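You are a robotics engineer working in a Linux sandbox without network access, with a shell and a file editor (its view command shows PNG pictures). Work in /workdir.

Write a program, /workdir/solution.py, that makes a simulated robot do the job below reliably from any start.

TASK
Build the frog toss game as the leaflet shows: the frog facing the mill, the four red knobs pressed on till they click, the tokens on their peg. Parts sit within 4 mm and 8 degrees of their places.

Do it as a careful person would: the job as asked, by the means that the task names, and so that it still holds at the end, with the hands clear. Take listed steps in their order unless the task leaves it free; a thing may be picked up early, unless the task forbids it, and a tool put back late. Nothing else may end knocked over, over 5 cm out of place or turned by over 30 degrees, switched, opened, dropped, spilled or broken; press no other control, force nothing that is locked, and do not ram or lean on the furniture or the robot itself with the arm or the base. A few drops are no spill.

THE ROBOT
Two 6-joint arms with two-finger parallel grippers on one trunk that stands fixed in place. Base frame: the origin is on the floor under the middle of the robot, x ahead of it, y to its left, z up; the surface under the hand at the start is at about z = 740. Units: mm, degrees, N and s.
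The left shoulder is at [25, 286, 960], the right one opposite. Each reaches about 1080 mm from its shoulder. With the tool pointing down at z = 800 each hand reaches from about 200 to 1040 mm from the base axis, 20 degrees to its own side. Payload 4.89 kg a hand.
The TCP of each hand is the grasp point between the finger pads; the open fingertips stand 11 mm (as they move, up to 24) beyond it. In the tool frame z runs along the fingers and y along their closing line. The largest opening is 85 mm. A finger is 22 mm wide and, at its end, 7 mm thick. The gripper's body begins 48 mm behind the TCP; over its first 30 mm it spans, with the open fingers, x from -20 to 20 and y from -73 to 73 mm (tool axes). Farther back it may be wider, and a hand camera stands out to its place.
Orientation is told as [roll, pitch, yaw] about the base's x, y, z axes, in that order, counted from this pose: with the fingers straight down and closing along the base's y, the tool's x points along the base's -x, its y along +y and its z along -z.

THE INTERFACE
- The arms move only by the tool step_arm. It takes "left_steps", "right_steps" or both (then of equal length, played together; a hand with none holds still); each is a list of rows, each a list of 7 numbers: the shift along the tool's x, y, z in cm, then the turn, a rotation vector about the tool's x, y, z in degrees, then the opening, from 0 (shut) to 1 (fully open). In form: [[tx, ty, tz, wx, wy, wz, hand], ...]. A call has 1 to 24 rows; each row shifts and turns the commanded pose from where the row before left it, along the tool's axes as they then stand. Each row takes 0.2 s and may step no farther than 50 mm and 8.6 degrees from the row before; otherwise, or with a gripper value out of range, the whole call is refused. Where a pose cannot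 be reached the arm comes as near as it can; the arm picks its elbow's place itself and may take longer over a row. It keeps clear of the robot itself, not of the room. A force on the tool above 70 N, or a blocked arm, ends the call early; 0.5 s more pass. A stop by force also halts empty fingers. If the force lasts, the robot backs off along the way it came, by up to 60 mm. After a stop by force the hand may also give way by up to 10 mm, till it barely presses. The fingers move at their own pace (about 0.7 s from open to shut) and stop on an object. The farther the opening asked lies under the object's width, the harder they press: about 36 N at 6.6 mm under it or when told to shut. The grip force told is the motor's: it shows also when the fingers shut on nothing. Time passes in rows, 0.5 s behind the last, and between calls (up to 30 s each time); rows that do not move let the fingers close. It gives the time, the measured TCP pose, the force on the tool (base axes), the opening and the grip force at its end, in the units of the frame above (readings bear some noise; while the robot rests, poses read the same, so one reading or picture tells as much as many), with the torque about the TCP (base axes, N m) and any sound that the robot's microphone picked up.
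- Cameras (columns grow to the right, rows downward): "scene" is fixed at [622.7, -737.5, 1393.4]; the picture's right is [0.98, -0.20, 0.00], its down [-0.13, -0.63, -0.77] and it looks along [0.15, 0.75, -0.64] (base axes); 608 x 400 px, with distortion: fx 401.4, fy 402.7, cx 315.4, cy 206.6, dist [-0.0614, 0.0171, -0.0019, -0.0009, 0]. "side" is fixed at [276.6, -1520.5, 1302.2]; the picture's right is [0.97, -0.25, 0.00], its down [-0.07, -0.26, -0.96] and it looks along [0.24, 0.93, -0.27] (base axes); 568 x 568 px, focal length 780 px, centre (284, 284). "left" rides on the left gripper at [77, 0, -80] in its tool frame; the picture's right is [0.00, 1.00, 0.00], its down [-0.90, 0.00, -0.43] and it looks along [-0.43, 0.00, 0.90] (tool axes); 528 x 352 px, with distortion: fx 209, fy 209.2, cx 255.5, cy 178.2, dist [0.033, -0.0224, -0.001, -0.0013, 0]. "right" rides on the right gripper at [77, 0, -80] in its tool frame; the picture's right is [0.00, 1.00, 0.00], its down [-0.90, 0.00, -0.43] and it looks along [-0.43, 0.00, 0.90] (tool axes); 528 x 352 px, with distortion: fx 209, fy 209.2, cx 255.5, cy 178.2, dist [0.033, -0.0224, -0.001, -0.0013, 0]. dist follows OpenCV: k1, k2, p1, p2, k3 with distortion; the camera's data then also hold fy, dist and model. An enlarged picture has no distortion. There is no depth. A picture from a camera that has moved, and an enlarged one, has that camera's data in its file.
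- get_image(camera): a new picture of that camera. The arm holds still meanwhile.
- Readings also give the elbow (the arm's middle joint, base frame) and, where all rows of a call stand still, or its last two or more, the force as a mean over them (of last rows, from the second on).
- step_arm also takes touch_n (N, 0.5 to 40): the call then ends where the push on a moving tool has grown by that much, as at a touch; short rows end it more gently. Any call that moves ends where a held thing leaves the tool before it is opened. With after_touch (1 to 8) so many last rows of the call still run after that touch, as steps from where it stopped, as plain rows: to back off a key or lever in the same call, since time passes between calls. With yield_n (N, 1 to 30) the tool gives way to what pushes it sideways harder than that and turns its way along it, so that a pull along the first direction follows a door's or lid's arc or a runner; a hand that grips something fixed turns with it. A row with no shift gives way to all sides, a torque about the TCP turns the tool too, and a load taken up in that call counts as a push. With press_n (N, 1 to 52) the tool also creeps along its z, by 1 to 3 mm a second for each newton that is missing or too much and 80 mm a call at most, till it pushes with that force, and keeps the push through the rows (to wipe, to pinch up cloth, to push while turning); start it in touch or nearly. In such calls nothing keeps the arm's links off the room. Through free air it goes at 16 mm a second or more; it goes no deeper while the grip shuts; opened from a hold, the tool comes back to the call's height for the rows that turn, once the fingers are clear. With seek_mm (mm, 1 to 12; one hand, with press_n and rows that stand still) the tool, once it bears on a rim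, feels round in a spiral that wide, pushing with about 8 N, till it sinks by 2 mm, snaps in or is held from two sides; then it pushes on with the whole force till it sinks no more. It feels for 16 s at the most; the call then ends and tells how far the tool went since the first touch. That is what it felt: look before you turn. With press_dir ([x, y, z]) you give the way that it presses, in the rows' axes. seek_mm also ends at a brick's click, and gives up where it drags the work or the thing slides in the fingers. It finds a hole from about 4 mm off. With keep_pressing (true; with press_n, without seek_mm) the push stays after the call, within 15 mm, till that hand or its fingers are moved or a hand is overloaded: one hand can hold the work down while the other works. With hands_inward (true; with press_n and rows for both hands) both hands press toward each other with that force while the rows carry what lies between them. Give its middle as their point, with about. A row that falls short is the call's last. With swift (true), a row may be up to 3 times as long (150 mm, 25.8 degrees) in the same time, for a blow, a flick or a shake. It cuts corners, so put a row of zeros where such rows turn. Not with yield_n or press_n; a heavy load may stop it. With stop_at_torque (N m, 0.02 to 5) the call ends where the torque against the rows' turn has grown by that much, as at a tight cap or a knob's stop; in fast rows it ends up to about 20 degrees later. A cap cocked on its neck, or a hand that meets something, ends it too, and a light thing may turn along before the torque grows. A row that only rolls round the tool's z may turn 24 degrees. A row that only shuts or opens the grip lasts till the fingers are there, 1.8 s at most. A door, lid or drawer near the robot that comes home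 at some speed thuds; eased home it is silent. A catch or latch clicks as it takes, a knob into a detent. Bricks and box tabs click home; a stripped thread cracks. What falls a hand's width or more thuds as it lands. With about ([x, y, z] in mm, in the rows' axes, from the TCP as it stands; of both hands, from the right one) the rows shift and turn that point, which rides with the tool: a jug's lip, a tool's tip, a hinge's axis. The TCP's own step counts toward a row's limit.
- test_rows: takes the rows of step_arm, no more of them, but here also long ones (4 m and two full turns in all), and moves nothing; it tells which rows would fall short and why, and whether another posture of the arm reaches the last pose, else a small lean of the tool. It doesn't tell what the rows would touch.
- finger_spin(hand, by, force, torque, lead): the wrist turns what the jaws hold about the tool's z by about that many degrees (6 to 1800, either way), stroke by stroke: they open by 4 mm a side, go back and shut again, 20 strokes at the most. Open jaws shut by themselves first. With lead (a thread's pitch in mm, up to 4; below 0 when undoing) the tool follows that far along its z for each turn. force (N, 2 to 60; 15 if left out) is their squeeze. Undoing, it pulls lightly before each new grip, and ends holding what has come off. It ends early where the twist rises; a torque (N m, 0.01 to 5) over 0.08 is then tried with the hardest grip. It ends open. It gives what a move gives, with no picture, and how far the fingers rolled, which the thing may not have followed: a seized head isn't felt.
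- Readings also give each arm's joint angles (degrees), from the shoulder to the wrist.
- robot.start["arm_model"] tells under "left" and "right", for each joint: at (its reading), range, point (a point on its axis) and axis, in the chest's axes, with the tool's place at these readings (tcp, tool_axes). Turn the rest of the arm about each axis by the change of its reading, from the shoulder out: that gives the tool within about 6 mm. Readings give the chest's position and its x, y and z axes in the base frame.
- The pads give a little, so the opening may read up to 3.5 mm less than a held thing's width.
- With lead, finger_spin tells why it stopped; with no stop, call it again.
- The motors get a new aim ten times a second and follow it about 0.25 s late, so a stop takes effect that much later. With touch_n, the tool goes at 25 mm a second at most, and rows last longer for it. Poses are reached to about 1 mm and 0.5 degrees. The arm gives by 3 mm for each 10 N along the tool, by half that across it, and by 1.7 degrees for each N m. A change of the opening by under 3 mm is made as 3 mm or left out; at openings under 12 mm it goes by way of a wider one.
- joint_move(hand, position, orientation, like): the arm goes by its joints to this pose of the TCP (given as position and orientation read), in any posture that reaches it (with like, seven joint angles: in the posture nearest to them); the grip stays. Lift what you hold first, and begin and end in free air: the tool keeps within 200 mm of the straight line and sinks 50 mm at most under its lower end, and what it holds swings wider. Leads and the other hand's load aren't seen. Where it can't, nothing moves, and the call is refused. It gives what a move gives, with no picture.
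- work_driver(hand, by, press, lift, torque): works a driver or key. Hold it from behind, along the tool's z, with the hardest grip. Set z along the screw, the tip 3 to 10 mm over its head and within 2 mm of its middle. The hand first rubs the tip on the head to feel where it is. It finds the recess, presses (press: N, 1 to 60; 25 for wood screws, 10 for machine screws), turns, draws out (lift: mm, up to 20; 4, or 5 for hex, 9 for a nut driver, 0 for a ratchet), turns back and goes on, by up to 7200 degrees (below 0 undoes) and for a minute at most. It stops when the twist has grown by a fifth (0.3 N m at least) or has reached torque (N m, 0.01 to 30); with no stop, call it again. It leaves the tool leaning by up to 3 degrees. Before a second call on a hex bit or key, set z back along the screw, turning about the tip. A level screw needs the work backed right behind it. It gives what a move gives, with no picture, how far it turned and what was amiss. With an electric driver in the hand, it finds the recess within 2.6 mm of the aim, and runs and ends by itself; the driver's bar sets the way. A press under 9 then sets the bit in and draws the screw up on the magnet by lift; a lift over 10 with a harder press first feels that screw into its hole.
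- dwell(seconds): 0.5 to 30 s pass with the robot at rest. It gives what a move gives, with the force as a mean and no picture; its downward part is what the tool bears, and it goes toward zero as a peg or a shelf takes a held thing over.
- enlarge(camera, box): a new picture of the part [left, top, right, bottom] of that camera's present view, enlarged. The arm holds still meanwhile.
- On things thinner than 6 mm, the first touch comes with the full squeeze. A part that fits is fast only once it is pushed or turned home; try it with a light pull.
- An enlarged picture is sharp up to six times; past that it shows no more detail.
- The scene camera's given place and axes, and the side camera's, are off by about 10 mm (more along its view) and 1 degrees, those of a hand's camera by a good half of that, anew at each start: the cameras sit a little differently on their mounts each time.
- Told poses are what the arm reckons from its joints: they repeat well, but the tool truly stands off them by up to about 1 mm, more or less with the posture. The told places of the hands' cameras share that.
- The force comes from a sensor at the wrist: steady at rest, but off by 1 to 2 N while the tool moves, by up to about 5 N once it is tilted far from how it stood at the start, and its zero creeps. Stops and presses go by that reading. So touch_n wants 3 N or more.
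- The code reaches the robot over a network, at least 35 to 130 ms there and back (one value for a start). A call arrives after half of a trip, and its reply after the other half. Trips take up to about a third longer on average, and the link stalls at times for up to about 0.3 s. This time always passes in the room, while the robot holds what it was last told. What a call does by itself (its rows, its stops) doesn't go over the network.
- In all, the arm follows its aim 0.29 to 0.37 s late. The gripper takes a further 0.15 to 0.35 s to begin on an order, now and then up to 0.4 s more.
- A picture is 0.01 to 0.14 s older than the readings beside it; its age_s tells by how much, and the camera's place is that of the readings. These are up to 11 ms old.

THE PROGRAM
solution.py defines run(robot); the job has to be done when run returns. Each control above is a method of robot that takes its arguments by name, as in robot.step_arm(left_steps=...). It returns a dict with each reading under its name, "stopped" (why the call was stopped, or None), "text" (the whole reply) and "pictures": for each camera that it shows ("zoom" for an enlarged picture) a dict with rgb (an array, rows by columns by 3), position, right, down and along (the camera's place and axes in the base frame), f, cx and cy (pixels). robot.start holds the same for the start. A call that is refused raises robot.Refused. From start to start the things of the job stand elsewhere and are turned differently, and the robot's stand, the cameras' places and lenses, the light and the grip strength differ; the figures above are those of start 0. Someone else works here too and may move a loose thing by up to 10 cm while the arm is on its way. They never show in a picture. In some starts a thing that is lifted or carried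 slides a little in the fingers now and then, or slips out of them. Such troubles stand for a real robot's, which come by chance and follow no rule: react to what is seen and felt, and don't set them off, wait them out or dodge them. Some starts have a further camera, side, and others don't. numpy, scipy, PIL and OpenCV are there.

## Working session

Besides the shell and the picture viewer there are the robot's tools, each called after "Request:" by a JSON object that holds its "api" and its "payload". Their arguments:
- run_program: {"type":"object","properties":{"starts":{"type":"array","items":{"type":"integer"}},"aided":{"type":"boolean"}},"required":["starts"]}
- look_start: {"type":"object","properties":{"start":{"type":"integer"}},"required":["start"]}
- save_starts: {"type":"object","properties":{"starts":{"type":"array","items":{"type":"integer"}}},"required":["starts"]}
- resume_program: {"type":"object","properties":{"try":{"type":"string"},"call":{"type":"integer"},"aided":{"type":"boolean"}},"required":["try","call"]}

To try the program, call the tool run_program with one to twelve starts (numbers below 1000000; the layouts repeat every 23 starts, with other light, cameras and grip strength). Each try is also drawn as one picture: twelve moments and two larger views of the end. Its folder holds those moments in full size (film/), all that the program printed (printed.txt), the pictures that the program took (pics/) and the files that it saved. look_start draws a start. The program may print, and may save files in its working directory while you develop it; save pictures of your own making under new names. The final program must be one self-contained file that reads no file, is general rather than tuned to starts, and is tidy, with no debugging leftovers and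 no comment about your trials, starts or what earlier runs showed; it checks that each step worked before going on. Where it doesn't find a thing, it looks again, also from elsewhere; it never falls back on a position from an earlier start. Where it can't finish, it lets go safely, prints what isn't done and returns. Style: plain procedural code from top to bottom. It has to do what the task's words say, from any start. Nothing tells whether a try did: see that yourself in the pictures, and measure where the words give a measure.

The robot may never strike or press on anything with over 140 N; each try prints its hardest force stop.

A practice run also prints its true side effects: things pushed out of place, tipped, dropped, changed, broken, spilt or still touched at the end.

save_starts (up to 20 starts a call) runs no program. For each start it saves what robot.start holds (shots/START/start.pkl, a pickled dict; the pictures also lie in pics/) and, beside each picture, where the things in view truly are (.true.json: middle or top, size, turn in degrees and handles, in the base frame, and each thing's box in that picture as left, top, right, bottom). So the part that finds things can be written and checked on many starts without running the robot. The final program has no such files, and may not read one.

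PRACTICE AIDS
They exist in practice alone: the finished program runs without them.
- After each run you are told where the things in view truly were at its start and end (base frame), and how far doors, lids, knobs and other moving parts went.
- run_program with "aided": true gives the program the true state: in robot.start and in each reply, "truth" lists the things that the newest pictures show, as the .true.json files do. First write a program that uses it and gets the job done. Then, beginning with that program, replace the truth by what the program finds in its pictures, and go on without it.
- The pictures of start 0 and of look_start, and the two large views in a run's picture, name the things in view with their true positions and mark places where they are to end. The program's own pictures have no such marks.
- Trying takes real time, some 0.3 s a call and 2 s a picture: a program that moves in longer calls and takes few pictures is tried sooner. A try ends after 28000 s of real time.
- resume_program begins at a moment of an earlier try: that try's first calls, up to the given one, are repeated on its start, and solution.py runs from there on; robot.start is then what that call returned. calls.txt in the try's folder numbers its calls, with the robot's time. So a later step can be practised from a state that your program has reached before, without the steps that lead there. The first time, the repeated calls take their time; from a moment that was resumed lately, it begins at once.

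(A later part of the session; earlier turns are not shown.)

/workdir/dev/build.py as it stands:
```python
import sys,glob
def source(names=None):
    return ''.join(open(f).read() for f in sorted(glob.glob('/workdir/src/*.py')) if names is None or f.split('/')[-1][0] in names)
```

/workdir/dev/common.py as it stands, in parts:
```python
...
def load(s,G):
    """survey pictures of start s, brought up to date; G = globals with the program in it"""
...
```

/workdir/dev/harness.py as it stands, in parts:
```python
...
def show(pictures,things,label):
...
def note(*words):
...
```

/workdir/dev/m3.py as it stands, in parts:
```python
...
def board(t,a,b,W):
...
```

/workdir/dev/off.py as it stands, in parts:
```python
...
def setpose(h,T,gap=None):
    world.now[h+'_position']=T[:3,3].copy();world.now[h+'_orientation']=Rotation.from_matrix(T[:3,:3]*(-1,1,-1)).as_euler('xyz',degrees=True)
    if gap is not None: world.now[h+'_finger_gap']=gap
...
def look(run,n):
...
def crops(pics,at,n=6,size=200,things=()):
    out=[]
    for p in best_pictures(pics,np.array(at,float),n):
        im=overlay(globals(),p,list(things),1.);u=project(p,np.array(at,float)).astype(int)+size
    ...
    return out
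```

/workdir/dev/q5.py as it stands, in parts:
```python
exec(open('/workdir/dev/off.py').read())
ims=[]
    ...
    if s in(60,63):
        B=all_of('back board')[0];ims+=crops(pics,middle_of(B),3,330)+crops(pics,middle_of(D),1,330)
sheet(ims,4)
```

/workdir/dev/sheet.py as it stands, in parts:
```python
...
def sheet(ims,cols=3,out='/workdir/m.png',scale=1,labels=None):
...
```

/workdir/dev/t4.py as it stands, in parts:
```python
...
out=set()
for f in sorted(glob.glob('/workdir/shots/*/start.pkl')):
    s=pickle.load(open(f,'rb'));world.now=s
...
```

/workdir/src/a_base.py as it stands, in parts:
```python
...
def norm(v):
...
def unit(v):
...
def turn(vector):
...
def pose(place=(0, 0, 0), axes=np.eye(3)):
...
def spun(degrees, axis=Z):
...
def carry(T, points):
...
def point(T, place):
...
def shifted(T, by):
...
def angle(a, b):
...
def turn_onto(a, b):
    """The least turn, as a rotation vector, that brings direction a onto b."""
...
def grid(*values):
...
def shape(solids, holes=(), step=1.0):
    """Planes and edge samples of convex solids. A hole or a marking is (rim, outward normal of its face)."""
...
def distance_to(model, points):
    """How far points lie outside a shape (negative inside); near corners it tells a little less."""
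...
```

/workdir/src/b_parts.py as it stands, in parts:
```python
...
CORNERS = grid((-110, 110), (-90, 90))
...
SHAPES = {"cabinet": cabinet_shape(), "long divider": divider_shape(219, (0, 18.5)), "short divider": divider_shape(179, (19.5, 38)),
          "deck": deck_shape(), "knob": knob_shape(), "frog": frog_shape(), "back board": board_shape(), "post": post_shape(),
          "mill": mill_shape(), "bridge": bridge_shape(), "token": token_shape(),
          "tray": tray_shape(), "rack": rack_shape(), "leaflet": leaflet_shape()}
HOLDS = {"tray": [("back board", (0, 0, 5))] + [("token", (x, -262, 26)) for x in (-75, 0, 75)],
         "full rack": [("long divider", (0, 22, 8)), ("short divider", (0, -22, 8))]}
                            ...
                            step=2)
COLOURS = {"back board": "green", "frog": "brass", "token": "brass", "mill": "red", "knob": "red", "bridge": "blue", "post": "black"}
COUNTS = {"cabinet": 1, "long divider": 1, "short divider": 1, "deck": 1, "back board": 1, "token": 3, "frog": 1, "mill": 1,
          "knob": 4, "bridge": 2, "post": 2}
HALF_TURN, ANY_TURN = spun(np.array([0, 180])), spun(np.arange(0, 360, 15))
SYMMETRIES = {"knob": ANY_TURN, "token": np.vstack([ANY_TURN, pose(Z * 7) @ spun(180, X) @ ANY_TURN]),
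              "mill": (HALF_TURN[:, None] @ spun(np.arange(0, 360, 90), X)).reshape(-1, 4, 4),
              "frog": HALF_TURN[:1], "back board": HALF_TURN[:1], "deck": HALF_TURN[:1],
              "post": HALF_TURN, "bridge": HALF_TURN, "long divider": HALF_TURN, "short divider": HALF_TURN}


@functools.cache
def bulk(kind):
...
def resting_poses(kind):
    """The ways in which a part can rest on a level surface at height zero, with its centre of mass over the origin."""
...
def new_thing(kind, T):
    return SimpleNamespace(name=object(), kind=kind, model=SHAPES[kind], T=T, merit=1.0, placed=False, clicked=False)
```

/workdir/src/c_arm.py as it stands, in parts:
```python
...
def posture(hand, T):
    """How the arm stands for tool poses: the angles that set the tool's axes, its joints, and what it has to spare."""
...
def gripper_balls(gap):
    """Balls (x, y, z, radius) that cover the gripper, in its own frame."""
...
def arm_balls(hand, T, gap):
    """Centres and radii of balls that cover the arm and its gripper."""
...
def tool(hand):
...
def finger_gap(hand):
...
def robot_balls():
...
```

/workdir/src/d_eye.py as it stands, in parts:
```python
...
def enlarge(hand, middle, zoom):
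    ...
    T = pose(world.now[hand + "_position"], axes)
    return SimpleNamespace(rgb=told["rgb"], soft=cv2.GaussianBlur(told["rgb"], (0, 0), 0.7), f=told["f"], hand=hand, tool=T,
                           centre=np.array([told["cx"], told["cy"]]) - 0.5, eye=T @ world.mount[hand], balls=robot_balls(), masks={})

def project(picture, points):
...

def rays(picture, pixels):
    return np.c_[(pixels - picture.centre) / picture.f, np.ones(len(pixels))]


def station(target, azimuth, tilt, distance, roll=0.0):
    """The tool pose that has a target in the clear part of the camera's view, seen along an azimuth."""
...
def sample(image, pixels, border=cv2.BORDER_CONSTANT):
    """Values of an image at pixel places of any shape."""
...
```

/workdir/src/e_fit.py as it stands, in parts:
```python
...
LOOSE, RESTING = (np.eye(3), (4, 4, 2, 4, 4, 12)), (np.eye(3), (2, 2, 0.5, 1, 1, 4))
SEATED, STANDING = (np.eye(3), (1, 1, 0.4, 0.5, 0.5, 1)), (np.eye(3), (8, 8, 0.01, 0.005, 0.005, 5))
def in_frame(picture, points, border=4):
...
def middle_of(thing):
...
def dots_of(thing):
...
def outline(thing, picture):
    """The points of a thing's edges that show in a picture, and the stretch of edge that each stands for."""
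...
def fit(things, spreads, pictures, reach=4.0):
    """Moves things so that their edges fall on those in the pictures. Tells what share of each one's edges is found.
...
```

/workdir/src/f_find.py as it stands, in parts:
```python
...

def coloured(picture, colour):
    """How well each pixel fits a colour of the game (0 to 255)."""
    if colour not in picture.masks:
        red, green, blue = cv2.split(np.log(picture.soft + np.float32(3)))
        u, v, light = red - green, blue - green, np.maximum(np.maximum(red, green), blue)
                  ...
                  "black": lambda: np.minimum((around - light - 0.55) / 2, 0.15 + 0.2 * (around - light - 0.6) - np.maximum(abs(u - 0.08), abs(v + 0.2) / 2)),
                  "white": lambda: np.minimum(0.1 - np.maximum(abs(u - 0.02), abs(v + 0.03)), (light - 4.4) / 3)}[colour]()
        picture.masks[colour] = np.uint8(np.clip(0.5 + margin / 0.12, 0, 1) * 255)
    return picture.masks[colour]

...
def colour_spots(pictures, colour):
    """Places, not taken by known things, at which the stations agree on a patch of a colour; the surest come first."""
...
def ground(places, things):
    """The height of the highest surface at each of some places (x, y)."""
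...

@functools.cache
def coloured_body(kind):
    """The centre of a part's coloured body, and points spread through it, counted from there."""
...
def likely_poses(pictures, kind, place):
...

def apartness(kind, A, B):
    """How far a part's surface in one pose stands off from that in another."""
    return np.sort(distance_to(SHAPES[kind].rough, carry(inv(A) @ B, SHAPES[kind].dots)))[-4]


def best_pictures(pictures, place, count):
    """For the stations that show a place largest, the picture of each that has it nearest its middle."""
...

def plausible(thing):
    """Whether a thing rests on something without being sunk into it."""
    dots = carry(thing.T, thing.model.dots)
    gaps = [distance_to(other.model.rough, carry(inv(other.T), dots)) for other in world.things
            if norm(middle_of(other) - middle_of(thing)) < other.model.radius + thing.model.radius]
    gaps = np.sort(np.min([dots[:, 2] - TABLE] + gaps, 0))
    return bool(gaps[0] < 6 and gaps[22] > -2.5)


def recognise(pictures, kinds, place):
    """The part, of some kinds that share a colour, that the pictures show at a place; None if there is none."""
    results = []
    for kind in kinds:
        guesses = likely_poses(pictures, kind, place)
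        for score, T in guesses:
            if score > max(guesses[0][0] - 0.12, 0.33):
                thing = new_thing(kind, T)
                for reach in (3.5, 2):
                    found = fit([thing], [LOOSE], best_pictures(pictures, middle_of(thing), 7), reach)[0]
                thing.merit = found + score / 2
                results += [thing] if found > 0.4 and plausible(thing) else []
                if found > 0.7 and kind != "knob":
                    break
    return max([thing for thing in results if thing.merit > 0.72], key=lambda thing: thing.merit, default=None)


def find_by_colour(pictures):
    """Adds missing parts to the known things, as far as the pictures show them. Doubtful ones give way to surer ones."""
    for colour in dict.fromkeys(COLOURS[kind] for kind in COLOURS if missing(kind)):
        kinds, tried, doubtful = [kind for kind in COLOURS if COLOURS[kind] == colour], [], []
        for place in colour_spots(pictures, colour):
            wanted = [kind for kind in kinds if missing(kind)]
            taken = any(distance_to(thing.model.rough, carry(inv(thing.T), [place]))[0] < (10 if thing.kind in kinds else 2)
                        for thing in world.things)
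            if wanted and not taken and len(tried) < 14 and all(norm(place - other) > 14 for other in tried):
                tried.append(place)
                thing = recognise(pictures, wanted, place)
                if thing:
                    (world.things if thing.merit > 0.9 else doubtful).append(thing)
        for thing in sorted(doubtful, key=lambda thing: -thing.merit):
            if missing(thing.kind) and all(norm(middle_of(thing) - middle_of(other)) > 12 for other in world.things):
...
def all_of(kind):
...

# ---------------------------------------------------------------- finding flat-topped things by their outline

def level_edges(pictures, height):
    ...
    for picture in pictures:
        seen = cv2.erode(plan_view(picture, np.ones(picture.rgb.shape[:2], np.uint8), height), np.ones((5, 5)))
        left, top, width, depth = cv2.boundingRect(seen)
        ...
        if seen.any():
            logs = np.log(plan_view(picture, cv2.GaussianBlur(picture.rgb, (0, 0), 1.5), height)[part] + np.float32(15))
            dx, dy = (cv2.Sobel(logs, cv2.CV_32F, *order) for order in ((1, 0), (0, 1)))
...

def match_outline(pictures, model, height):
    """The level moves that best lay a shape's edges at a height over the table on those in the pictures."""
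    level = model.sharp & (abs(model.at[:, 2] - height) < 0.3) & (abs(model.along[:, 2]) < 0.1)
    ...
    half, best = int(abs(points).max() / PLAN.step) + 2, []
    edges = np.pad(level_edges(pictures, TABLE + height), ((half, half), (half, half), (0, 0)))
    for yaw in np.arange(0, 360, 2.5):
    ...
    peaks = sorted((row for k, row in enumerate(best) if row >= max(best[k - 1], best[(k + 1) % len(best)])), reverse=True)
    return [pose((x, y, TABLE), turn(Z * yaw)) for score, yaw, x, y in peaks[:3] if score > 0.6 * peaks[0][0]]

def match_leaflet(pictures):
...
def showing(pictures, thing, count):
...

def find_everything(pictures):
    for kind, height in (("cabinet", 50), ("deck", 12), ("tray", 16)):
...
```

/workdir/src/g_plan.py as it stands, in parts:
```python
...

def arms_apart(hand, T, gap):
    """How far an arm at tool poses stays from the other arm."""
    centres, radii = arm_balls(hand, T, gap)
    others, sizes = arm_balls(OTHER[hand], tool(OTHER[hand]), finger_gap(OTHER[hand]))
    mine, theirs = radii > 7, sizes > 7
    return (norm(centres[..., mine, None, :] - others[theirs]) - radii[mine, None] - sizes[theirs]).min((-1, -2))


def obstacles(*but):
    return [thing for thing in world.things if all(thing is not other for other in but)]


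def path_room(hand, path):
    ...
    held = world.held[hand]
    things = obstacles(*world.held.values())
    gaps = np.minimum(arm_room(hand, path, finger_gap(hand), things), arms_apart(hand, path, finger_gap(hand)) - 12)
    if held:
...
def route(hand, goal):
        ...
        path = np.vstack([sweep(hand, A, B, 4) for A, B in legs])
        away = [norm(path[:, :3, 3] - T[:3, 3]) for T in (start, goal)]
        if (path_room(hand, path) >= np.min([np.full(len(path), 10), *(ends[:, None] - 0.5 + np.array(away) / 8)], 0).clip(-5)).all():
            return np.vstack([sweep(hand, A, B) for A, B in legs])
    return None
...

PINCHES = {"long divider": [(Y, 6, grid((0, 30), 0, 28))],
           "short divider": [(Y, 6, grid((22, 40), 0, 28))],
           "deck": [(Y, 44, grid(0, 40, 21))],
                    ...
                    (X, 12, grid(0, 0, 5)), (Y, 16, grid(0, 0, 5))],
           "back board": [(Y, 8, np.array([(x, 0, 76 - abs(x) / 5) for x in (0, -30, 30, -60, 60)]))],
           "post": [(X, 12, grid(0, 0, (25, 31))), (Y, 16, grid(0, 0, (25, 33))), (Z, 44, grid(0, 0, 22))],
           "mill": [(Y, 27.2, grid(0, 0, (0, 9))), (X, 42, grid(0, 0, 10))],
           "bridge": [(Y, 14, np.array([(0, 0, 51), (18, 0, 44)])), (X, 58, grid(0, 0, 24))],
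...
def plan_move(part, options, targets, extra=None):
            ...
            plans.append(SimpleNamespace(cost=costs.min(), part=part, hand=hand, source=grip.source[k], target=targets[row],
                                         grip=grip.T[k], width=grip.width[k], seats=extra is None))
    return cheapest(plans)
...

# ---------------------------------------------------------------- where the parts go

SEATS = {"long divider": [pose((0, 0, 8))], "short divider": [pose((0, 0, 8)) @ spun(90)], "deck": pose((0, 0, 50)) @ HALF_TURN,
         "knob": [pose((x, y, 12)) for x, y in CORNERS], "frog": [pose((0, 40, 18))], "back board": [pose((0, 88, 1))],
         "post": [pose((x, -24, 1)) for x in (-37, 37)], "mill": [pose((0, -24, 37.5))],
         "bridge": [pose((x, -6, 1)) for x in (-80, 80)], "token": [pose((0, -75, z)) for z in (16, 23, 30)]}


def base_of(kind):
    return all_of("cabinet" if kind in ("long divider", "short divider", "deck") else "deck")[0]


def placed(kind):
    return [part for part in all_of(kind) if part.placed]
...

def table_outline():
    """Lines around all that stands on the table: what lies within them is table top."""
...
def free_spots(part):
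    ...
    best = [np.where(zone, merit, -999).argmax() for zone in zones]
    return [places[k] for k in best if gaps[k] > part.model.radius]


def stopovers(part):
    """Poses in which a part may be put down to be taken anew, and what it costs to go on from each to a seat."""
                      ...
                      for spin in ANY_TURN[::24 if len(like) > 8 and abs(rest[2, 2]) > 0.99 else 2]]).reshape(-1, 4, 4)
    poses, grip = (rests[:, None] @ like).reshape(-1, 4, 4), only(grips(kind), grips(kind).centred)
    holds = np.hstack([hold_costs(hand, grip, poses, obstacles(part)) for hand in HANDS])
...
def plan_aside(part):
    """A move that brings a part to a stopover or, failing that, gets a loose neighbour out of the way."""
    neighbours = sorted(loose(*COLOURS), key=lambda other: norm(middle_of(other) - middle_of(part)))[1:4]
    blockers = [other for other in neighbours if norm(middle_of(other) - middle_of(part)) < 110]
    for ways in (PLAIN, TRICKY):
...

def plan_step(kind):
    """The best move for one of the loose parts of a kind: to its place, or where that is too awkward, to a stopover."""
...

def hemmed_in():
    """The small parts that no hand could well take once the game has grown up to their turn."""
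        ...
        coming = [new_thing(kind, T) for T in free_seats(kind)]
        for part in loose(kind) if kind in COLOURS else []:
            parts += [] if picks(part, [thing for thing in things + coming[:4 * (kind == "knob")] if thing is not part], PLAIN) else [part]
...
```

View /workdir/m.png

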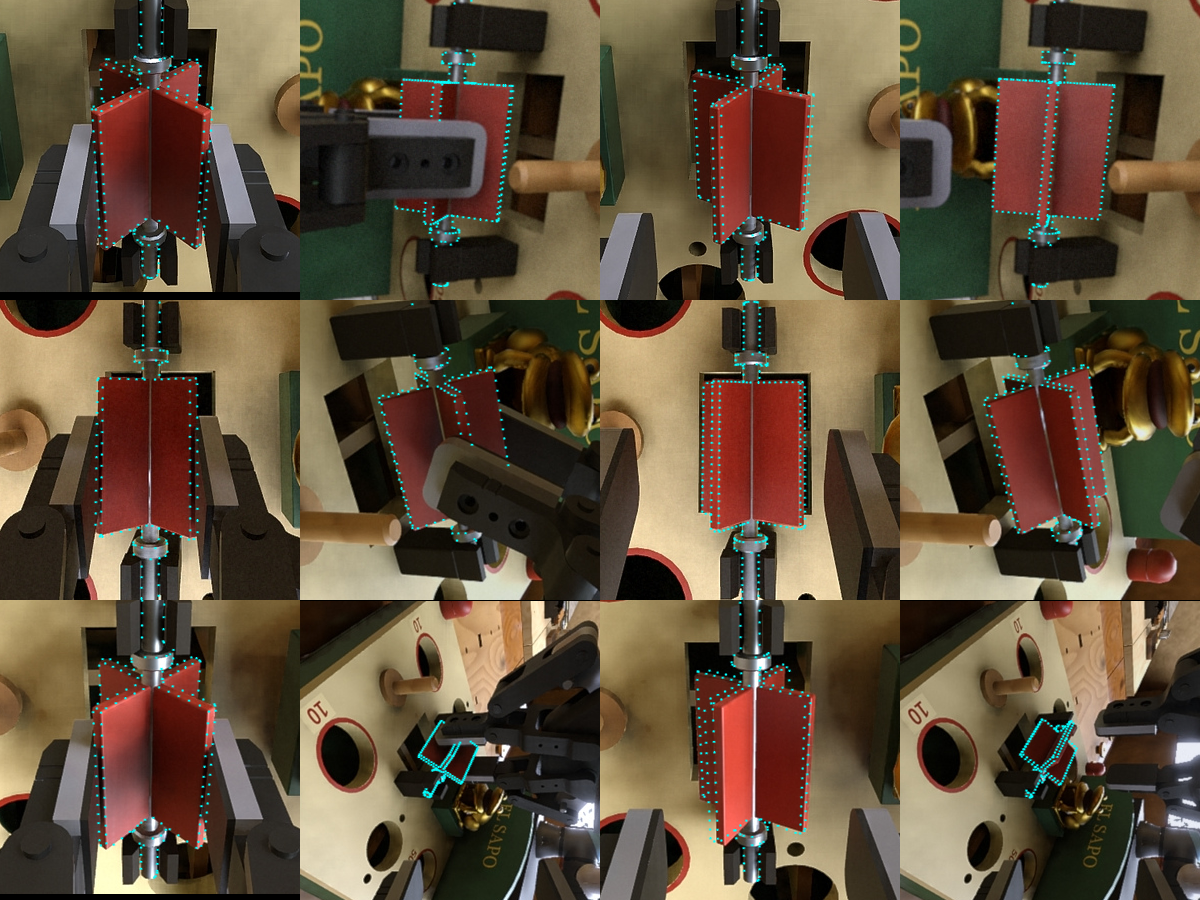

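```bash
cd /workdir/dev; cat > q6.py <<'E'
exec(open('/workdir/dev/off.py').read())
for f in sorted(glob.glob('/workdir/shots/*/start.pkl'))[::4]:
    S=pickle.load(open(f,'rb'));world.now=S;o=[]
    for h in HANDS:
        p=S['pictures'][h];C=inv(tool(h))@pose(p['position'],np.c_[p['right'],p['down'],p['along']]);o+=[C[:3,3].round(1),C[:3,2].round(3),p['f'],p['cx'],p['cy'],p['rgb'].shape]
    print(f.split('/')[-2],*o[:6],o[8:11])
pics,_,_=look('021_start60',1);B=all_of('back board')[0];ims=[]
for p in best_pictures(pics,middle_of(B),8):
    for s in BOTH:
        if s*(point(inv(B.T),p.eye[:3,3])[1])>60: ims.append(cv2.putText(sample(p.rgb,project(p,carry(B.T,grid(np.arange(-100,100,.5),4*s,np.arange(100,0,-.5)))).reshape(400,200,2).transpose(1,0,2)).copy(),str(s),(5,20),0,.7,(255,255,255)))
sheet(ims[:6],3)
E
OMP_NUM_THREADS=1 python q6.py
```

```text
0 [ 77.4  -0.9 -78.8] [-0.43  0.    0.9 ] 209.0 255.5 178.2 (352, 528, 3) [209.0, 255.5, 178.2]
12 [ 77.5   0.3 -78.7] [-0.43  0.    0.9 ] 209.0 255.5 178.2 (352, 528, 3) [209.0, 255.5, 178.2]
16 [ 76.1   0.5 -78.8] [-0.43  0.    0.9 ] 209.0 255.5 178.2 (352, 528, 3) [209.0, 255.5, 178.2]
2 [ 76.9   0.6 -78.8] [-0.43 -0.    0.9 ] 209.0 255.5 178.2 (352, 528, 3) [209.0, 255.5, 178.2]
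23 [ 77.3  -0.4 -79.1] [-0.43 -0.    0.9 ] 209.0 255.5 178.2 (352, 528, 3) [209.0, 255.5, 178.2]
36 [ 77.6   0.2 -78.7] [-0.43  0.    0.9 ] 209.0 255.5 178.2 (352, 528, 3) [209.0, 255.5, 178.2]
57 [ 76.6  -0.2 -78.9] [-0.43  0.    0.9 ] 209.0 255.5 178.2 (352, 528, 3) [209.0, 255.5, 178.2]
9 [ 77.3   0.8 -78.5] [-0.43 -0.    0.9 ] 209.0 255.5 178.2 (352, 528, 3) [209.0, 255.5, 178.2]
```

View /workdir/m.png

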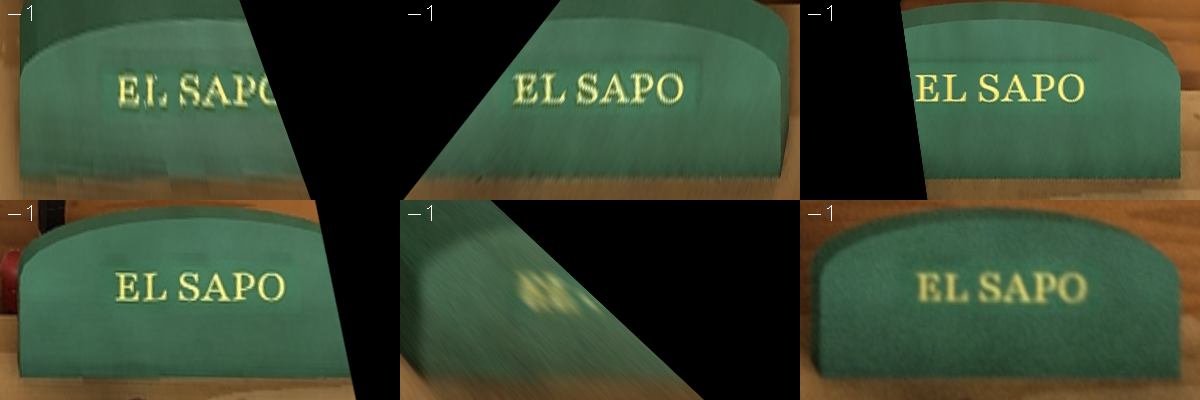

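```bash
cd /workdir/src; python - <<'E'
import re
def sub(f,a,b,n=1):
    s=open(f).read();assert s.count(a)>=1,(f,a);assert n==0 or s.count(a)==n,(f,a,s.count(a));open(f,'w').write(s.replace(a,b))
# parts
sub('b_parts.py','''COLOURS = {"back board": "green", "frog": "brass", "token": "brass", "mill": "red", "knob": "red", "bridge": "blue", "post": "black"}
''','''COLOURS = {"deck": "cream", "back board": "green", "frog": "brass", "token": "brass", "mill": "red", "knob": "red",
           "bridge": "blue", "post": "black"}
DIVIDERS, SMALL = ("long divider", "short divider"), ("knob", "frog", "post", "mill", "bridge", "token")
''')
sub('b_parts.py','merit=1.0, placed=False, clicked=False)','merit=1.0, placed=False, finished=False)')
sub('b_parts.py','''@functools.cache
def bulk(kind):''','''SEATS = {"long divider": [pose((0, 0, 8))], "short divider": [pose((0, 0, 8)) @ spun(90)], "deck": pose((0, 0, 50)) @ HALF_TURN,
         "knob": [pose((x, y, 12)) for x, y in CORNERS], "frog": [pose((0, 40, 18))], "back board": [pose((0, 88, 1))],
         "post": [pose((x, -24, 1)) for x in (-37, 37)], "mill": [pose((0, -24, 37.5))],
         "bridge": [pose((x, -6, 1)) for x in (-80, 80)], "token": [pose((0, -75, z)) for z in (16, 23, 30)]}
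NEEDS = {kind: ("cabinet", "deck") for kind in SEATS} | {
    "long divider": ("cabinet",), "short divider": ("cabinet", "long divider"), "deck": ("cabinet", *DIVIDERS),
    "mill": ("cabinet", "deck", "post")}


@functools.cache
def bulk(kind):''')
s=open('b_parts.py').read().replace('"short divider": HALF_TURN}\n\n\nSEATS','"short divider": HALF_TURN}\nSEATS')
s+='''

# ---------------------------------------------------------------- what is known of the things

def all_of(kind):
    return [thing for thing in world.things if thing.kind == kind]


def missing(kind):
    return COUNTS[kind] - len(all_of(kind))


def placed(kind):
    return [part for part in all_of(kind) if part.placed]


def loose(*kinds):
    return [part for part in world.things if part.kind in kinds and not part.placed]


def obstacles(*but):
    return [thing for thing in world.things if all(thing is not other for other in but)]


def done(kind):
    return sum(part.finished for part in placed(kind)) == COUNTS[kind]


def ready(kind):
    """Whether all that a kind of part goes onto is there."""
    return all(all_of(need) if need == "cabinet" else done(need) for need in NEEDS[kind])


def base_of(kind):
    return all_of("cabinet" if kind in (*DIVIDERS, "deck") else "deck")[0]


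def apartness(kind, A, B):
    """How far a part's surface in one pose stands off from that in another."""
    return np.sort(distance_to(SHAPES[kind].rough, carry(inv(A) @ B, SHAPES[kind].dots)))[-4]


def free_seats(kind):
    """The places that wait for parts of a kind. The deck turns its back to the side on which the back board waits."""
    cabinet = all_of("cabinet")[0].T
    deck = placed("deck")[0].T if placed("deck") else min(cabinet @ SEATS["deck"], key=lambda T: T[1, 1])
    if kind == "deck":
        return [deck]
    frame = cabinet if kind in DIVIDERS else deck
    return [frame @ seat for seat in SEATS[kind] if all(apartness(kind, part.seat, seat) > 3 for part in placed(kind))]


def seat_poses(kind):
    """All poses in which the next part of a kind would sit in a place of its own."""
    return np.vstack([seat @ SYMMETRIES[kind] for seat in free_seats(kind)[:1 if kind == "token" else None]])


def carry_along():
    """Keeps held parts with their hands, and set parts with the game."""
    for hand, part in world.held.items():
        if part:
            part.T = tool(hand) @ part.grip
    for deck in placed("deck"):
        all_of("cabinet")[0].T = deck.T @ inv(deck.seat)
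    for part in world.things:
        if part.placed:
            part.T = base_of(part.kind).T @ part.seat
'''
open('b_parts.py','w').write(s)
# eye
sub('d_eye.py','''    return SimpleNamespace(rgb=told["rgb"], soft=cv2.GaussianBlur(told["rgb"], (0, 0), 0.7), f=told["f"], hand=hand, tool=T,
                           centre=np.array([told["cx"], told["cy"]]) - 0.5, eye=T @ world.mount[hand], balls=robot_balls(), masks={})''',
'''    return SimpleNamespace(rgb=cv2.GaussianBlur(told["rgb"], (0, 0), 0.7), f=told["f"], hand=hand, tool=T, masks={},
                           centre=np.array([told["cx"], told["cy"]]) - 0.5, eye=T @ world.mount[hand], balls=robot_balls())''')
sub('d_eye.py','''def rays(picture, pixels):
    return np.c_[(pixels - picture.centre) / picture.f, np.ones(len(pixels))]


''','')
sub('e_fit.py','picture.soft','picture.rgb')
s=open('e_fit.py').read()
s+='''

def best_fit(things, spreads, pictures, starts, reaches, enough):
    """Fits things with the first of them set off from one pose after another, till enough of its edges are found."""
    others, results = [thing.T for thing in things[1:]], []
    for start in starts:
        for thing, T in zip(things, [start, *others]):
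            thing.T = T
        for reach in reaches:
            found = fit(things, spreads, pictures, reach)
        results.append((found[0] - 0.03 * bool(results), found, [thing.T for thing in things]))
        if results[-1][0] > enough:
            break
    _, found, poses = max(results, key=lambda result: result[0])
    for thing, T in zip(things, poses):
        thing.T = T
    return found
'''
open('e_fit.py','w').write(s)
# find
f='f_find.py'
sub(f,'picture.soft','picture.rgb')
sub(f,'''                  "white": lambda''','''                  "cream": lambda: np.minimum(np.minimum(0.17 - u, u + 0.04), np.minimum(0.17 - abs(v + 0.28), (light - 4.7) / 3)),
                  "white": lambda''')
sub(f,'''        picture.masks[colour] = np.uint8(np.clip(0.5 + margin / 0.12, 0, 1) * 255)
''','''        picture.masks = {colour: np.uint8(np.clip(0.5 + margin / 0.12, 0, 1) * 255)}
        for cabinet in all_of("cabinet") if colour == "green" else ():
            picture.masks[colour][(silhouette(picture, cabinet) > 0) & (margin > 0)] = 128
''')
sub(f,'''def coloured(picture, colour):
    """How well each pixel fits a colour of the game (0 to 255)."""''','''def silhouette(picture, thing):
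    filled = np.zeros(picture.rgb.shape[:2], np.uint8)
    for solid in thing.model.solids:
        pixels = project(picture, carry(thing.T, solid)).clip(-5000, 5000)
        cv2.fillConvexPoly(filled, cv2.convexHull(np.int32(pixels.round())), 1)
    return filled


def coloured(picture, colour):
    """How well each pixel fits a colour of the game (0 to 255). The cabinet's own green counts neither way."""''')
sub(f,'''def apartness(kind, A, B):
    """How far a part's surface in one pose stands off from that in another."""
    return np.sort(distance_to(SHAPES[kind].rough, carry(inv(A) @ B, SHAPES[kind].dots)))[-4]


''','')
s=open(f).read();a=s.index('def plausible(thing)');b=s.index('# ---------------------------------------------------------------- finding flat-topped')
s=s[:a]+'''def plausible(thing):
    """Whether a thing rests on something without being sunk into it, and is not one that is known already."""
    dots = dots_of(thing)
    gaps = [distance_to(other.model.rough, carry(inv(other.T), dots)) for other in world.things
            if norm(middle_of(other) - middle_of(thing)) < other.model.radius + thing.model.radius]
    gaps = np.sort(np.min([dots[:, 2] - TABLE] + gaps, 0))
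    known = any(norm(middle_of(other) - middle_of(thing)) < (5 if thing.kind == "token" else 11) for other in all_of(thing.kind))
    return bool(gaps[0] < 6 and gaps[22] > -2.5 and not known)


def rest_on_ground(thing):
    """A thing that is found about level with the table or the tray stands right on it."""
    level = ground(middle_of(thing)[None, :2], all_of("tray"))[0]
    gap = dots_of(thing)[:, 2].min() - level
    if level <= TRAY and -4.5 < gap < 1.5:
        thing.T = shifted(thing.T, -Z * gap)


def spill(thing, pictures):
    """How much of a part's colour there is just outside its outline."""
    shares = []
    for picture in pictures:
        inside, pixels = silhouette(picture, thing), picture.f / norm(middle_of(thing) - picture.eye[:3, 3])
        near, far = (cv2.dilate(inside, np.ones((2 * int(mm * pixels) + 1,) * 2, np.uint8)) for mm in (1.5, 5))
        shares += [coloured(picture, COLOURS[thing.kind])[far > near].mean() / 255] if (far > near).any() else []
    return np.mean(shares or [1])


def recognise(pictures, kinds, place):
    """The part, of some kinds that share a colour, that the pictures show at a place; None if there is none."""
    results = []
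    for kind in kinds:
        guesses = likely_poses(pictures, kind, place)
        for score, T in guesses:
            if score > max(guesses[0][0] - 0.12, 0.33):
                thing = new_thing(kind, T)
                for reach in (3.5, 2) if kind in SMALL else (12, 6, 2.5):
                    views = best_pictures(pictures, middle_of(thing), 7)
                    found = fit([thing], [LOOSE], views, reach)[0]
                rest_on_ground(thing)
                mistaken = sum(norm(middle_of(thing) - other) < 20 for other in world.mistakes)
                thing.spill = spill(thing, views)  # dev
                thing.merit = found + score / 2 - max(spill(thing, views) - 0.15, 0) / 2 - 0.15 * mistaken
                results += [thing] if found > 0.4 and plausible(thing) else []
                if found > 0.7 and kind != "knob":
                    break
    return max([thing for thing in results if thing.merit > 0.72], key=lambda thing: thing.merit, default=None)


def face_lettering(board, pictures):
    """Turns what is known of the back board so that its lettering is on its front."""
    votes = 0
    for picture, side in itertools.product(pictures, BOTH):
        patch = carry(board.T, grid(np.arange(-42, 43), 4 * side, np.arange(49, 63)))
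        if side * unit(picture.eye[:3, 3] - patch[0]) @ board.T[:3, 1] > 0.35 and in_frame(picture, patch).all():
            usual, bright = np.percentile(sample(picture.rgb, project(picture, patch))[:, 0], (30, 92))
            votes += side if bright > 1.4 * usual else -side
    if votes > 0:
        board.T = board.T @ spun(180)


def find_by_colour(pictures):
    """Adds missing parts to the known things, as far as the pictures show them. Doubtful ones give way to surer ones."""
    for colour in dict.fromkeys(COLOURS[kind] for kind in COLOURS if missing(kind)):
        kinds, tried, doubtful = [kind for kind in COLOURS if COLOURS[kind] == colour], [], []
        for place in colour_spots(pictures, colour):
            wanted = [kind for kind in kinds if missing(kind)]
            taken = any(distance_to(thing.model.rough, carry(inv(thing.T), [place]))[0]
                        < (8 if thing.kind in (*kinds, "leaflet") else -2) for thing in world.things)
            if wanted and not taken and len(tried) < 14 and all(norm(place - other) > 14 for other in tried):
                tried.append(place)
                thing = recognise(pictures, wanted, place)
                if thing and thing.kind == "back board":
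                    face_lettering(thing, pictures)
                if thing:
                    (world.things if thing.merit > 0.95 else doubtful).append(thing)
        for thing in sorted(doubtful, key=lambda thing: -thing.merit):
            if missing(thing.kind) and all(norm(middle_of(thing) - middle_of(other)) > 12 for other in world.things):
                world.things.append(thing)


'''+s[b:]
s=s.replace('cv2.GaussianBlur(picture.rgb, (0, 0), 1.5)','cv2.GaussianBlur(picture.rgb, (0, 0), 1.3)')
s=s.replace('''def match_outline(pictures, model, height):
    """The level moves that best lay a shape's edges at a height over the table on those in the pictures."""''','''def match_outline(pictures, model, height, floor=TABLE):
    """The poses on a floor that best lay a shape's edges at a height over it on those in the pictures."""''')
s=s.replace('level_edges(pictures, TABLE + height)','level_edges(pictures, floor + height)').replace('''return [pose((x, y, TABLE), turn(Z * yaw)) for score, yaw''','''return [pose((x, y, floor), turn(Z * yaw)) for score, yaw''')
a=s.index('def find_everything')
s=s[:a]+'''def find_in_places(pictures):
    """Adds missing parts that sit in a holder or in the game."""
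    places = [(kind, holder.T @ pose(place)) for name, holds in HOLDS.items() for kind, place in holds
              for holder in all_of(name.replace("full ", ""))]
    places += [(kind, T) for kind in SEATS if ready(kind) for T in free_seats(kind)]
    for kind, T in places:
        part = new_thing(kind, T)
        if missing(kind) and all(norm(middle_of(part) - middle_of(other)) > 4 for other in all_of(kind)):
            if fit([part], [SEATED], showing(pictures, part, 12), 3)[0] > 0.6:
                world.things.append(part)


def find_everything(pictures):
    for kind, height in (("cabinet", 50), ("deck", 12), ("tray", 16)):
        if not all_of(kind):
            add_standing(pictures, kind, match_outline(pictures, SHAPES[kind], height))
    if not all_of("rack"):
        slides = pose(grid((-4, 4), (-2.5, 2.5), 0))
        add_standing(pictures, "full rack", [T @ slide for T in match_outline(pictures, SHAPES["full rack"], 46) for slide in slides])
    if not all_of("leaflet"):
        add_standing(pictures, "leaflet", match_leaflet(pictures))
    find_in_places(pictures)
    find_by_colour(pictures)


def borne_out(thing, spread, pictures):
    """Whether a thing is where it is thought to be, as far as the pictures show that place."""
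    views, before = best_pictures(pictures, middle_of(thing), 7), thing.T
    if sum(len(outline(thing, view)[0]) > 25 for view in views) < 3:
        return True
    found, thing.T = fit([thing], [spread], views, 3)[0], before
    note("   borne", thing.kind, "%.2f" % found) if found < 0.5 else None  # dev
    return found > (0.45 if spread is STANDING else 0.33)


def take_stock(pictures):
    """Brings what is known of all things up to date with some pictures."""
    known = list(world.things)  # dev
    for base in (placed("deck") or all_of("cabinet")):
        if not borne_out(base, STANDING, pictures):
            before = base.T
            guesses = match_outline(pictures, base.model, 12 if base.placed else 50, before[2, 3])
            if best_fit([base], [STANDING], pictures, [before, *guesses], (7, 2.5), 0.7)[0] < 0.5:
                base.T = before
            carry_along()
            note("game now at", base.T[:3, 3], "from", before[:3, 3])
    find_everything(pictures)
    gone = [part for part in obstacles(*world.held.values()) if part.kind in SEATS
            and not (part.placed and part.kind in (*DIVIDERS, "deck", "knob")) and not borne_out(part, LOOSE, pictures)]
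    if gone:
        note("gone:", [(part.kind, middle_of(part).round().tolist()) for part in gone])
        world.things = obstacles(*gone)
        find_everything(pictures)
    note("stock", *["%s%s t%.0f m%.2f" % (t.kind, middle_of(t).round(), angle(t.T[:3, 2], Z), t.merit) for t in world.things if t not in known], "missing", [k for k in COUNTS if missing(k)])
    show(pictures, [t for t in world.things if t not in known], "stock")
'''
open(f,'w').write(s)
E
python - <<'E'
f='/workdir/src/g_plan.py'
def sub(a,b):
    s=open(f).read();assert s.count(a)==1,(a,s.count(a));open(f,'w').write(s.replace(a,b))
sub('''def arms_apart(hand, T, gap):
    """How far an arm at tool poses stays from the other arm."""
    centres, radii = arm_balls(hand, T, gap)
    others, sizes = arm_balls(OTHER[hand], tool(OTHER[hand]), finger_gap(OTHER[hand]))
    mine, theirs = radii > 7, sizes > 7
    return (norm(centres[..., mine, None, :] - others[theirs]) - radii[mine, None] - sizes[theirs]).min((-1, -2))


def obstacles(*but):
    return [thing for thing in world.things if all(thing is not other for other in but)]
''','''def between(mine, theirs, least):
    """The gap between two sets of balls, counting only those from some radius up."""
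    (a, r), (b, s) = ((centres[..., radii >= least, :], radii[radii >= least]) for centres, radii in (mine, theirs))
    return (norm(a[..., None, :] - b[..., None, :, :]) - r[:, None] - s).min((-1, -2))


def arms_apart(hand, T, gap):
    """How far an arm at tool poses stays from the other arm."""
    return between(arm_balls(hand, T, gap), arm_balls(OTHER[hand], tool(OTHER[hand]), finger_gap(OTHER[hand])), 8)
''')
sub('''    things = obstacles(*world.held.values())
''','''    things = obstacles(held)
''')
sub('''        away = [norm(path[:, :3, 3] - T[:3, 3]) for T in (start, goal)]
        if (path_room(hand, path) >= np.min([np.full(len(path), 10), *(ends[:, None] - 0.5 + np.array(away) / 8)], 0).clip(-5)).all():
''','''        off = path[:, :3, 3] - np.array([start, goal])[:, None, :3, 3]
        needed = np.minimum(ends, 3)[:, None] - 0.5 + (norm(off[..., :2]) + np.maximum(abs(off[..., 2]) - 60, 0)) / 6
        if (path_room(hand, path) >= needed.min(0).clip(-5, 10)).all():
''')
sub('''PINCHES = {"long divider": [(Y, 6, grid((0, 30), 0, 28))],
           "short divider": [(Y, 6, grid((22, 40), 0, 28))],''','''PINCHES = {"long divider": [(Y, 6, grid((0, 30, 60), 0, 28)), (Z, 38, grid((25, 55), BOTH, 19))],
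           "short divider": [(Y, 6, grid((22, 50), 0, 28)), (Z, 38, grid((25, 55), BOTH, 19))],''')
sub('''for x in (0, -30, 30, -60, 60)]))],''','''for x in (0, -30, 30, -60, 60)])), (Z, 80, grid(0, 0, 51))],''')
sub('''(Y, 27.2, grid(0, 0, (0, 9)))''','''(Y, 27.2, grid(0, 0, (-5, 2, 9)))''')
s=open(f).read();a=s.index('SEATS = {');b=s.index('def table_outline')
s=s[:a]+s[b:];s=s.replace('where the parts go','ways to a seat that take two grips')
s=s.replace('''                                         grip=grip.T[k], width=grip.width[k], seats=extra is None))''','''                                         grip=grip.T[k], width=grip.width[k], way="seat" if extra is None else "aside"))''')
s=s.replace('''    return [places[k] for k in best if gaps[k] > part.model.radius]''','''    return [places[k] for k in best if gaps[k] > min(part.model.radius, 45)]''')
a=s.index('def stopovers');b=s.index('    poses, grip = (rests[:, None] @ like)')
s=s[:a]+'''def lying_clear(part, lies):
    """Poses for a part on the free spots, in some ways of lying, in which it keeps clear of other things."""
    round_part = len(SYMMETRIES[part.kind]) > 8
    poses = np.array([pose(spot) @ spin @ lie for spot in free_spots(part) for lie in lies
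                      for spin in ANY_TURN[::24 if round_part and abs(lie[2, 2]) > 0.9999 else 2]]).reshape(-1, 4, 4)
    return poses[room(carry(shifted(poses, Z * 8), part.model.dots), 0.0, obstacles(part)) > 6]


def stopovers(part):
    """Poses in which a part may be put down to be taken anew, and what it costs to go on from each to a seat."""
    kind, like, rests = part.kind, SYMMETRIES[part.kind], lying_clear(part, resting_poses(part.kind))
'''+s[b:]
s=s.replace('sorted(loose(*COLOURS), key=lambda other: norm(middle_of(other) - middle_of(part)))[1:4]\n    blockers = [other for other in neighbours if norm(middle_of(other) - middle_of(part)) < 110]',
 'sorted(loose(*SMALL), key=lambda other: norm(middle_of(other) - middle_of(part)))[:4]\n    blockers = [other for other in neighbours if 0 < norm(middle_of(other) - middle_of(part)) < 110]')
a=s.index('def plan_step');b=s.index('def hemmed_in')
s=s[:a]+'''def placed_balls(T, gap):
    balls = gripper_balls(gap)
    return carry(T, balls[:, :3]), balls[:, 3]


def meeting_pose(part, hand, first, second):
    """A pose in the air at which one hand can hold a part with a first grip and the other with a second; or None."""
    upright = pose(axes=turn(turn_onto(first[:3, 2] + second[:3, 2], -Z))) @ pose(-part.model.middle)
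    spots = np.array([spot + Z * height for spot in [*free_spots(part), np.array([650, 0, TABLE])] for height in (110, 190)])
    poses = (pose(spots)[:, None] @ ANY_TURN @ upright).reshape(-1, 4, 4)
    merit = np.minimum(room(carry(poses, part.model.dots), 0.0, obstacles(part), 30), 30)
    for holder, grip in ((hand, first), (OTHER[hand], second)):
        for T in (poses @ grip, poses @ grip @ pose(-Z * 70)):
            merit = np.min([merit, posture(holder, T).spare, arm_room(holder, T, 85, obstacles(part), 30)], 0)
    links = between(arm_balls(hand, poses @ first, 85), arm_balls(OTHER[hand], poses @ second, 85), 40)
    merit = np.minimum(merit, links - 20)
    return poses[(merit - poses[:, 2, 3] / 20).argmax()] if merit[(merit - poses[:, 2, 3] / 20).argmax()] > 12 else None


def plan_handover(part):
    """A pick by one hand, and a grip with which the other can take the part over in the air and bring it to a seat."""
    grip, plans = only(grips(part.kind), grips(part.kind).centred), []
    for hand, options in picks(part, obstacles(part), PLAIN).items():
        seating = 1.5 * hold_costs(OTHER[hand], grip, seat_poses(part.kind), obstacles(part)).min(0) + grip.cost
        pairs = [(options.cost[i] + seating[j] + 4, i, like @ grip.T[j], grip.width[j]) for i in options.cost.argsort()[:40]
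                 for j in seating.argsort()[:40] if seating[j] < np.inf for like in SYMMETRIES[part.kind]]
        tries = 0
        for cost, i, second, width in sorted(pairs, key=lambda pair: pair[0]):
            first = options.T[i]
            if tries < 12 and 55 < angle(first[:3, 2], second[:3, 2]) < 150 and all(
                    between(placed_balls(first, options.width[i] + wider), placed_balls(second, width + wider), 0) > 14 for wider in (0, 16)):
                tries, meeting = tries + 1, meeting_pose(part, hand, first, second)
                if meeting is not None:
                    plans.append(SimpleNamespace(cost=cost, part=part, hand=hand, source=options.source[i], target=meeting, grip=first,
                                                 width=options.width[i], way="across", second=second, second_width=width))
                    break
    return cheapest(plans)


def plan_step(kind):
    """The best move for one of the loose parts of a kind: to its place, or where that is too awkward, to another grip."""
    plans = [plan_move(part, picks(part, obstacles(part), PLAIN), seat_poses(kind)) for part in loose(kind)]
    if kind in (*DIVIDERS, "back board", "bridge") and all(plan is None or plan.cost > 13 for plan in plans):
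        plans += map(plan_handover, loose(kind))
    if all(plan is None or plan.cost > 13 for plan in plans):
        plans.append(next(filter(None, map(plan_aside, loose(kind))), None))
    return cheapest(plans)


def easiest(hand, poses, extra=0):
    """Of some poses for the held part, the one that its present grip allows best; None if it allows none."""
    part = world.held[hand]
    grip = SimpleNamespace(T=inv(part.grip)[None], width=np.array([part.width]))
    costs = hold_costs(hand, grip, poses, obstacles(part), slack=6)[:, 0] + extra
    return poses[costs.argmin()] if (costs < np.inf).any() else None


'''+s[b:]
s=s.replace('for part in loose(kind) if kind in COLOURS else []:','for part in loose(kind) if kind in SMALL else []:')
open(f,'w').write(s)
E
```

```text
(no output)
```

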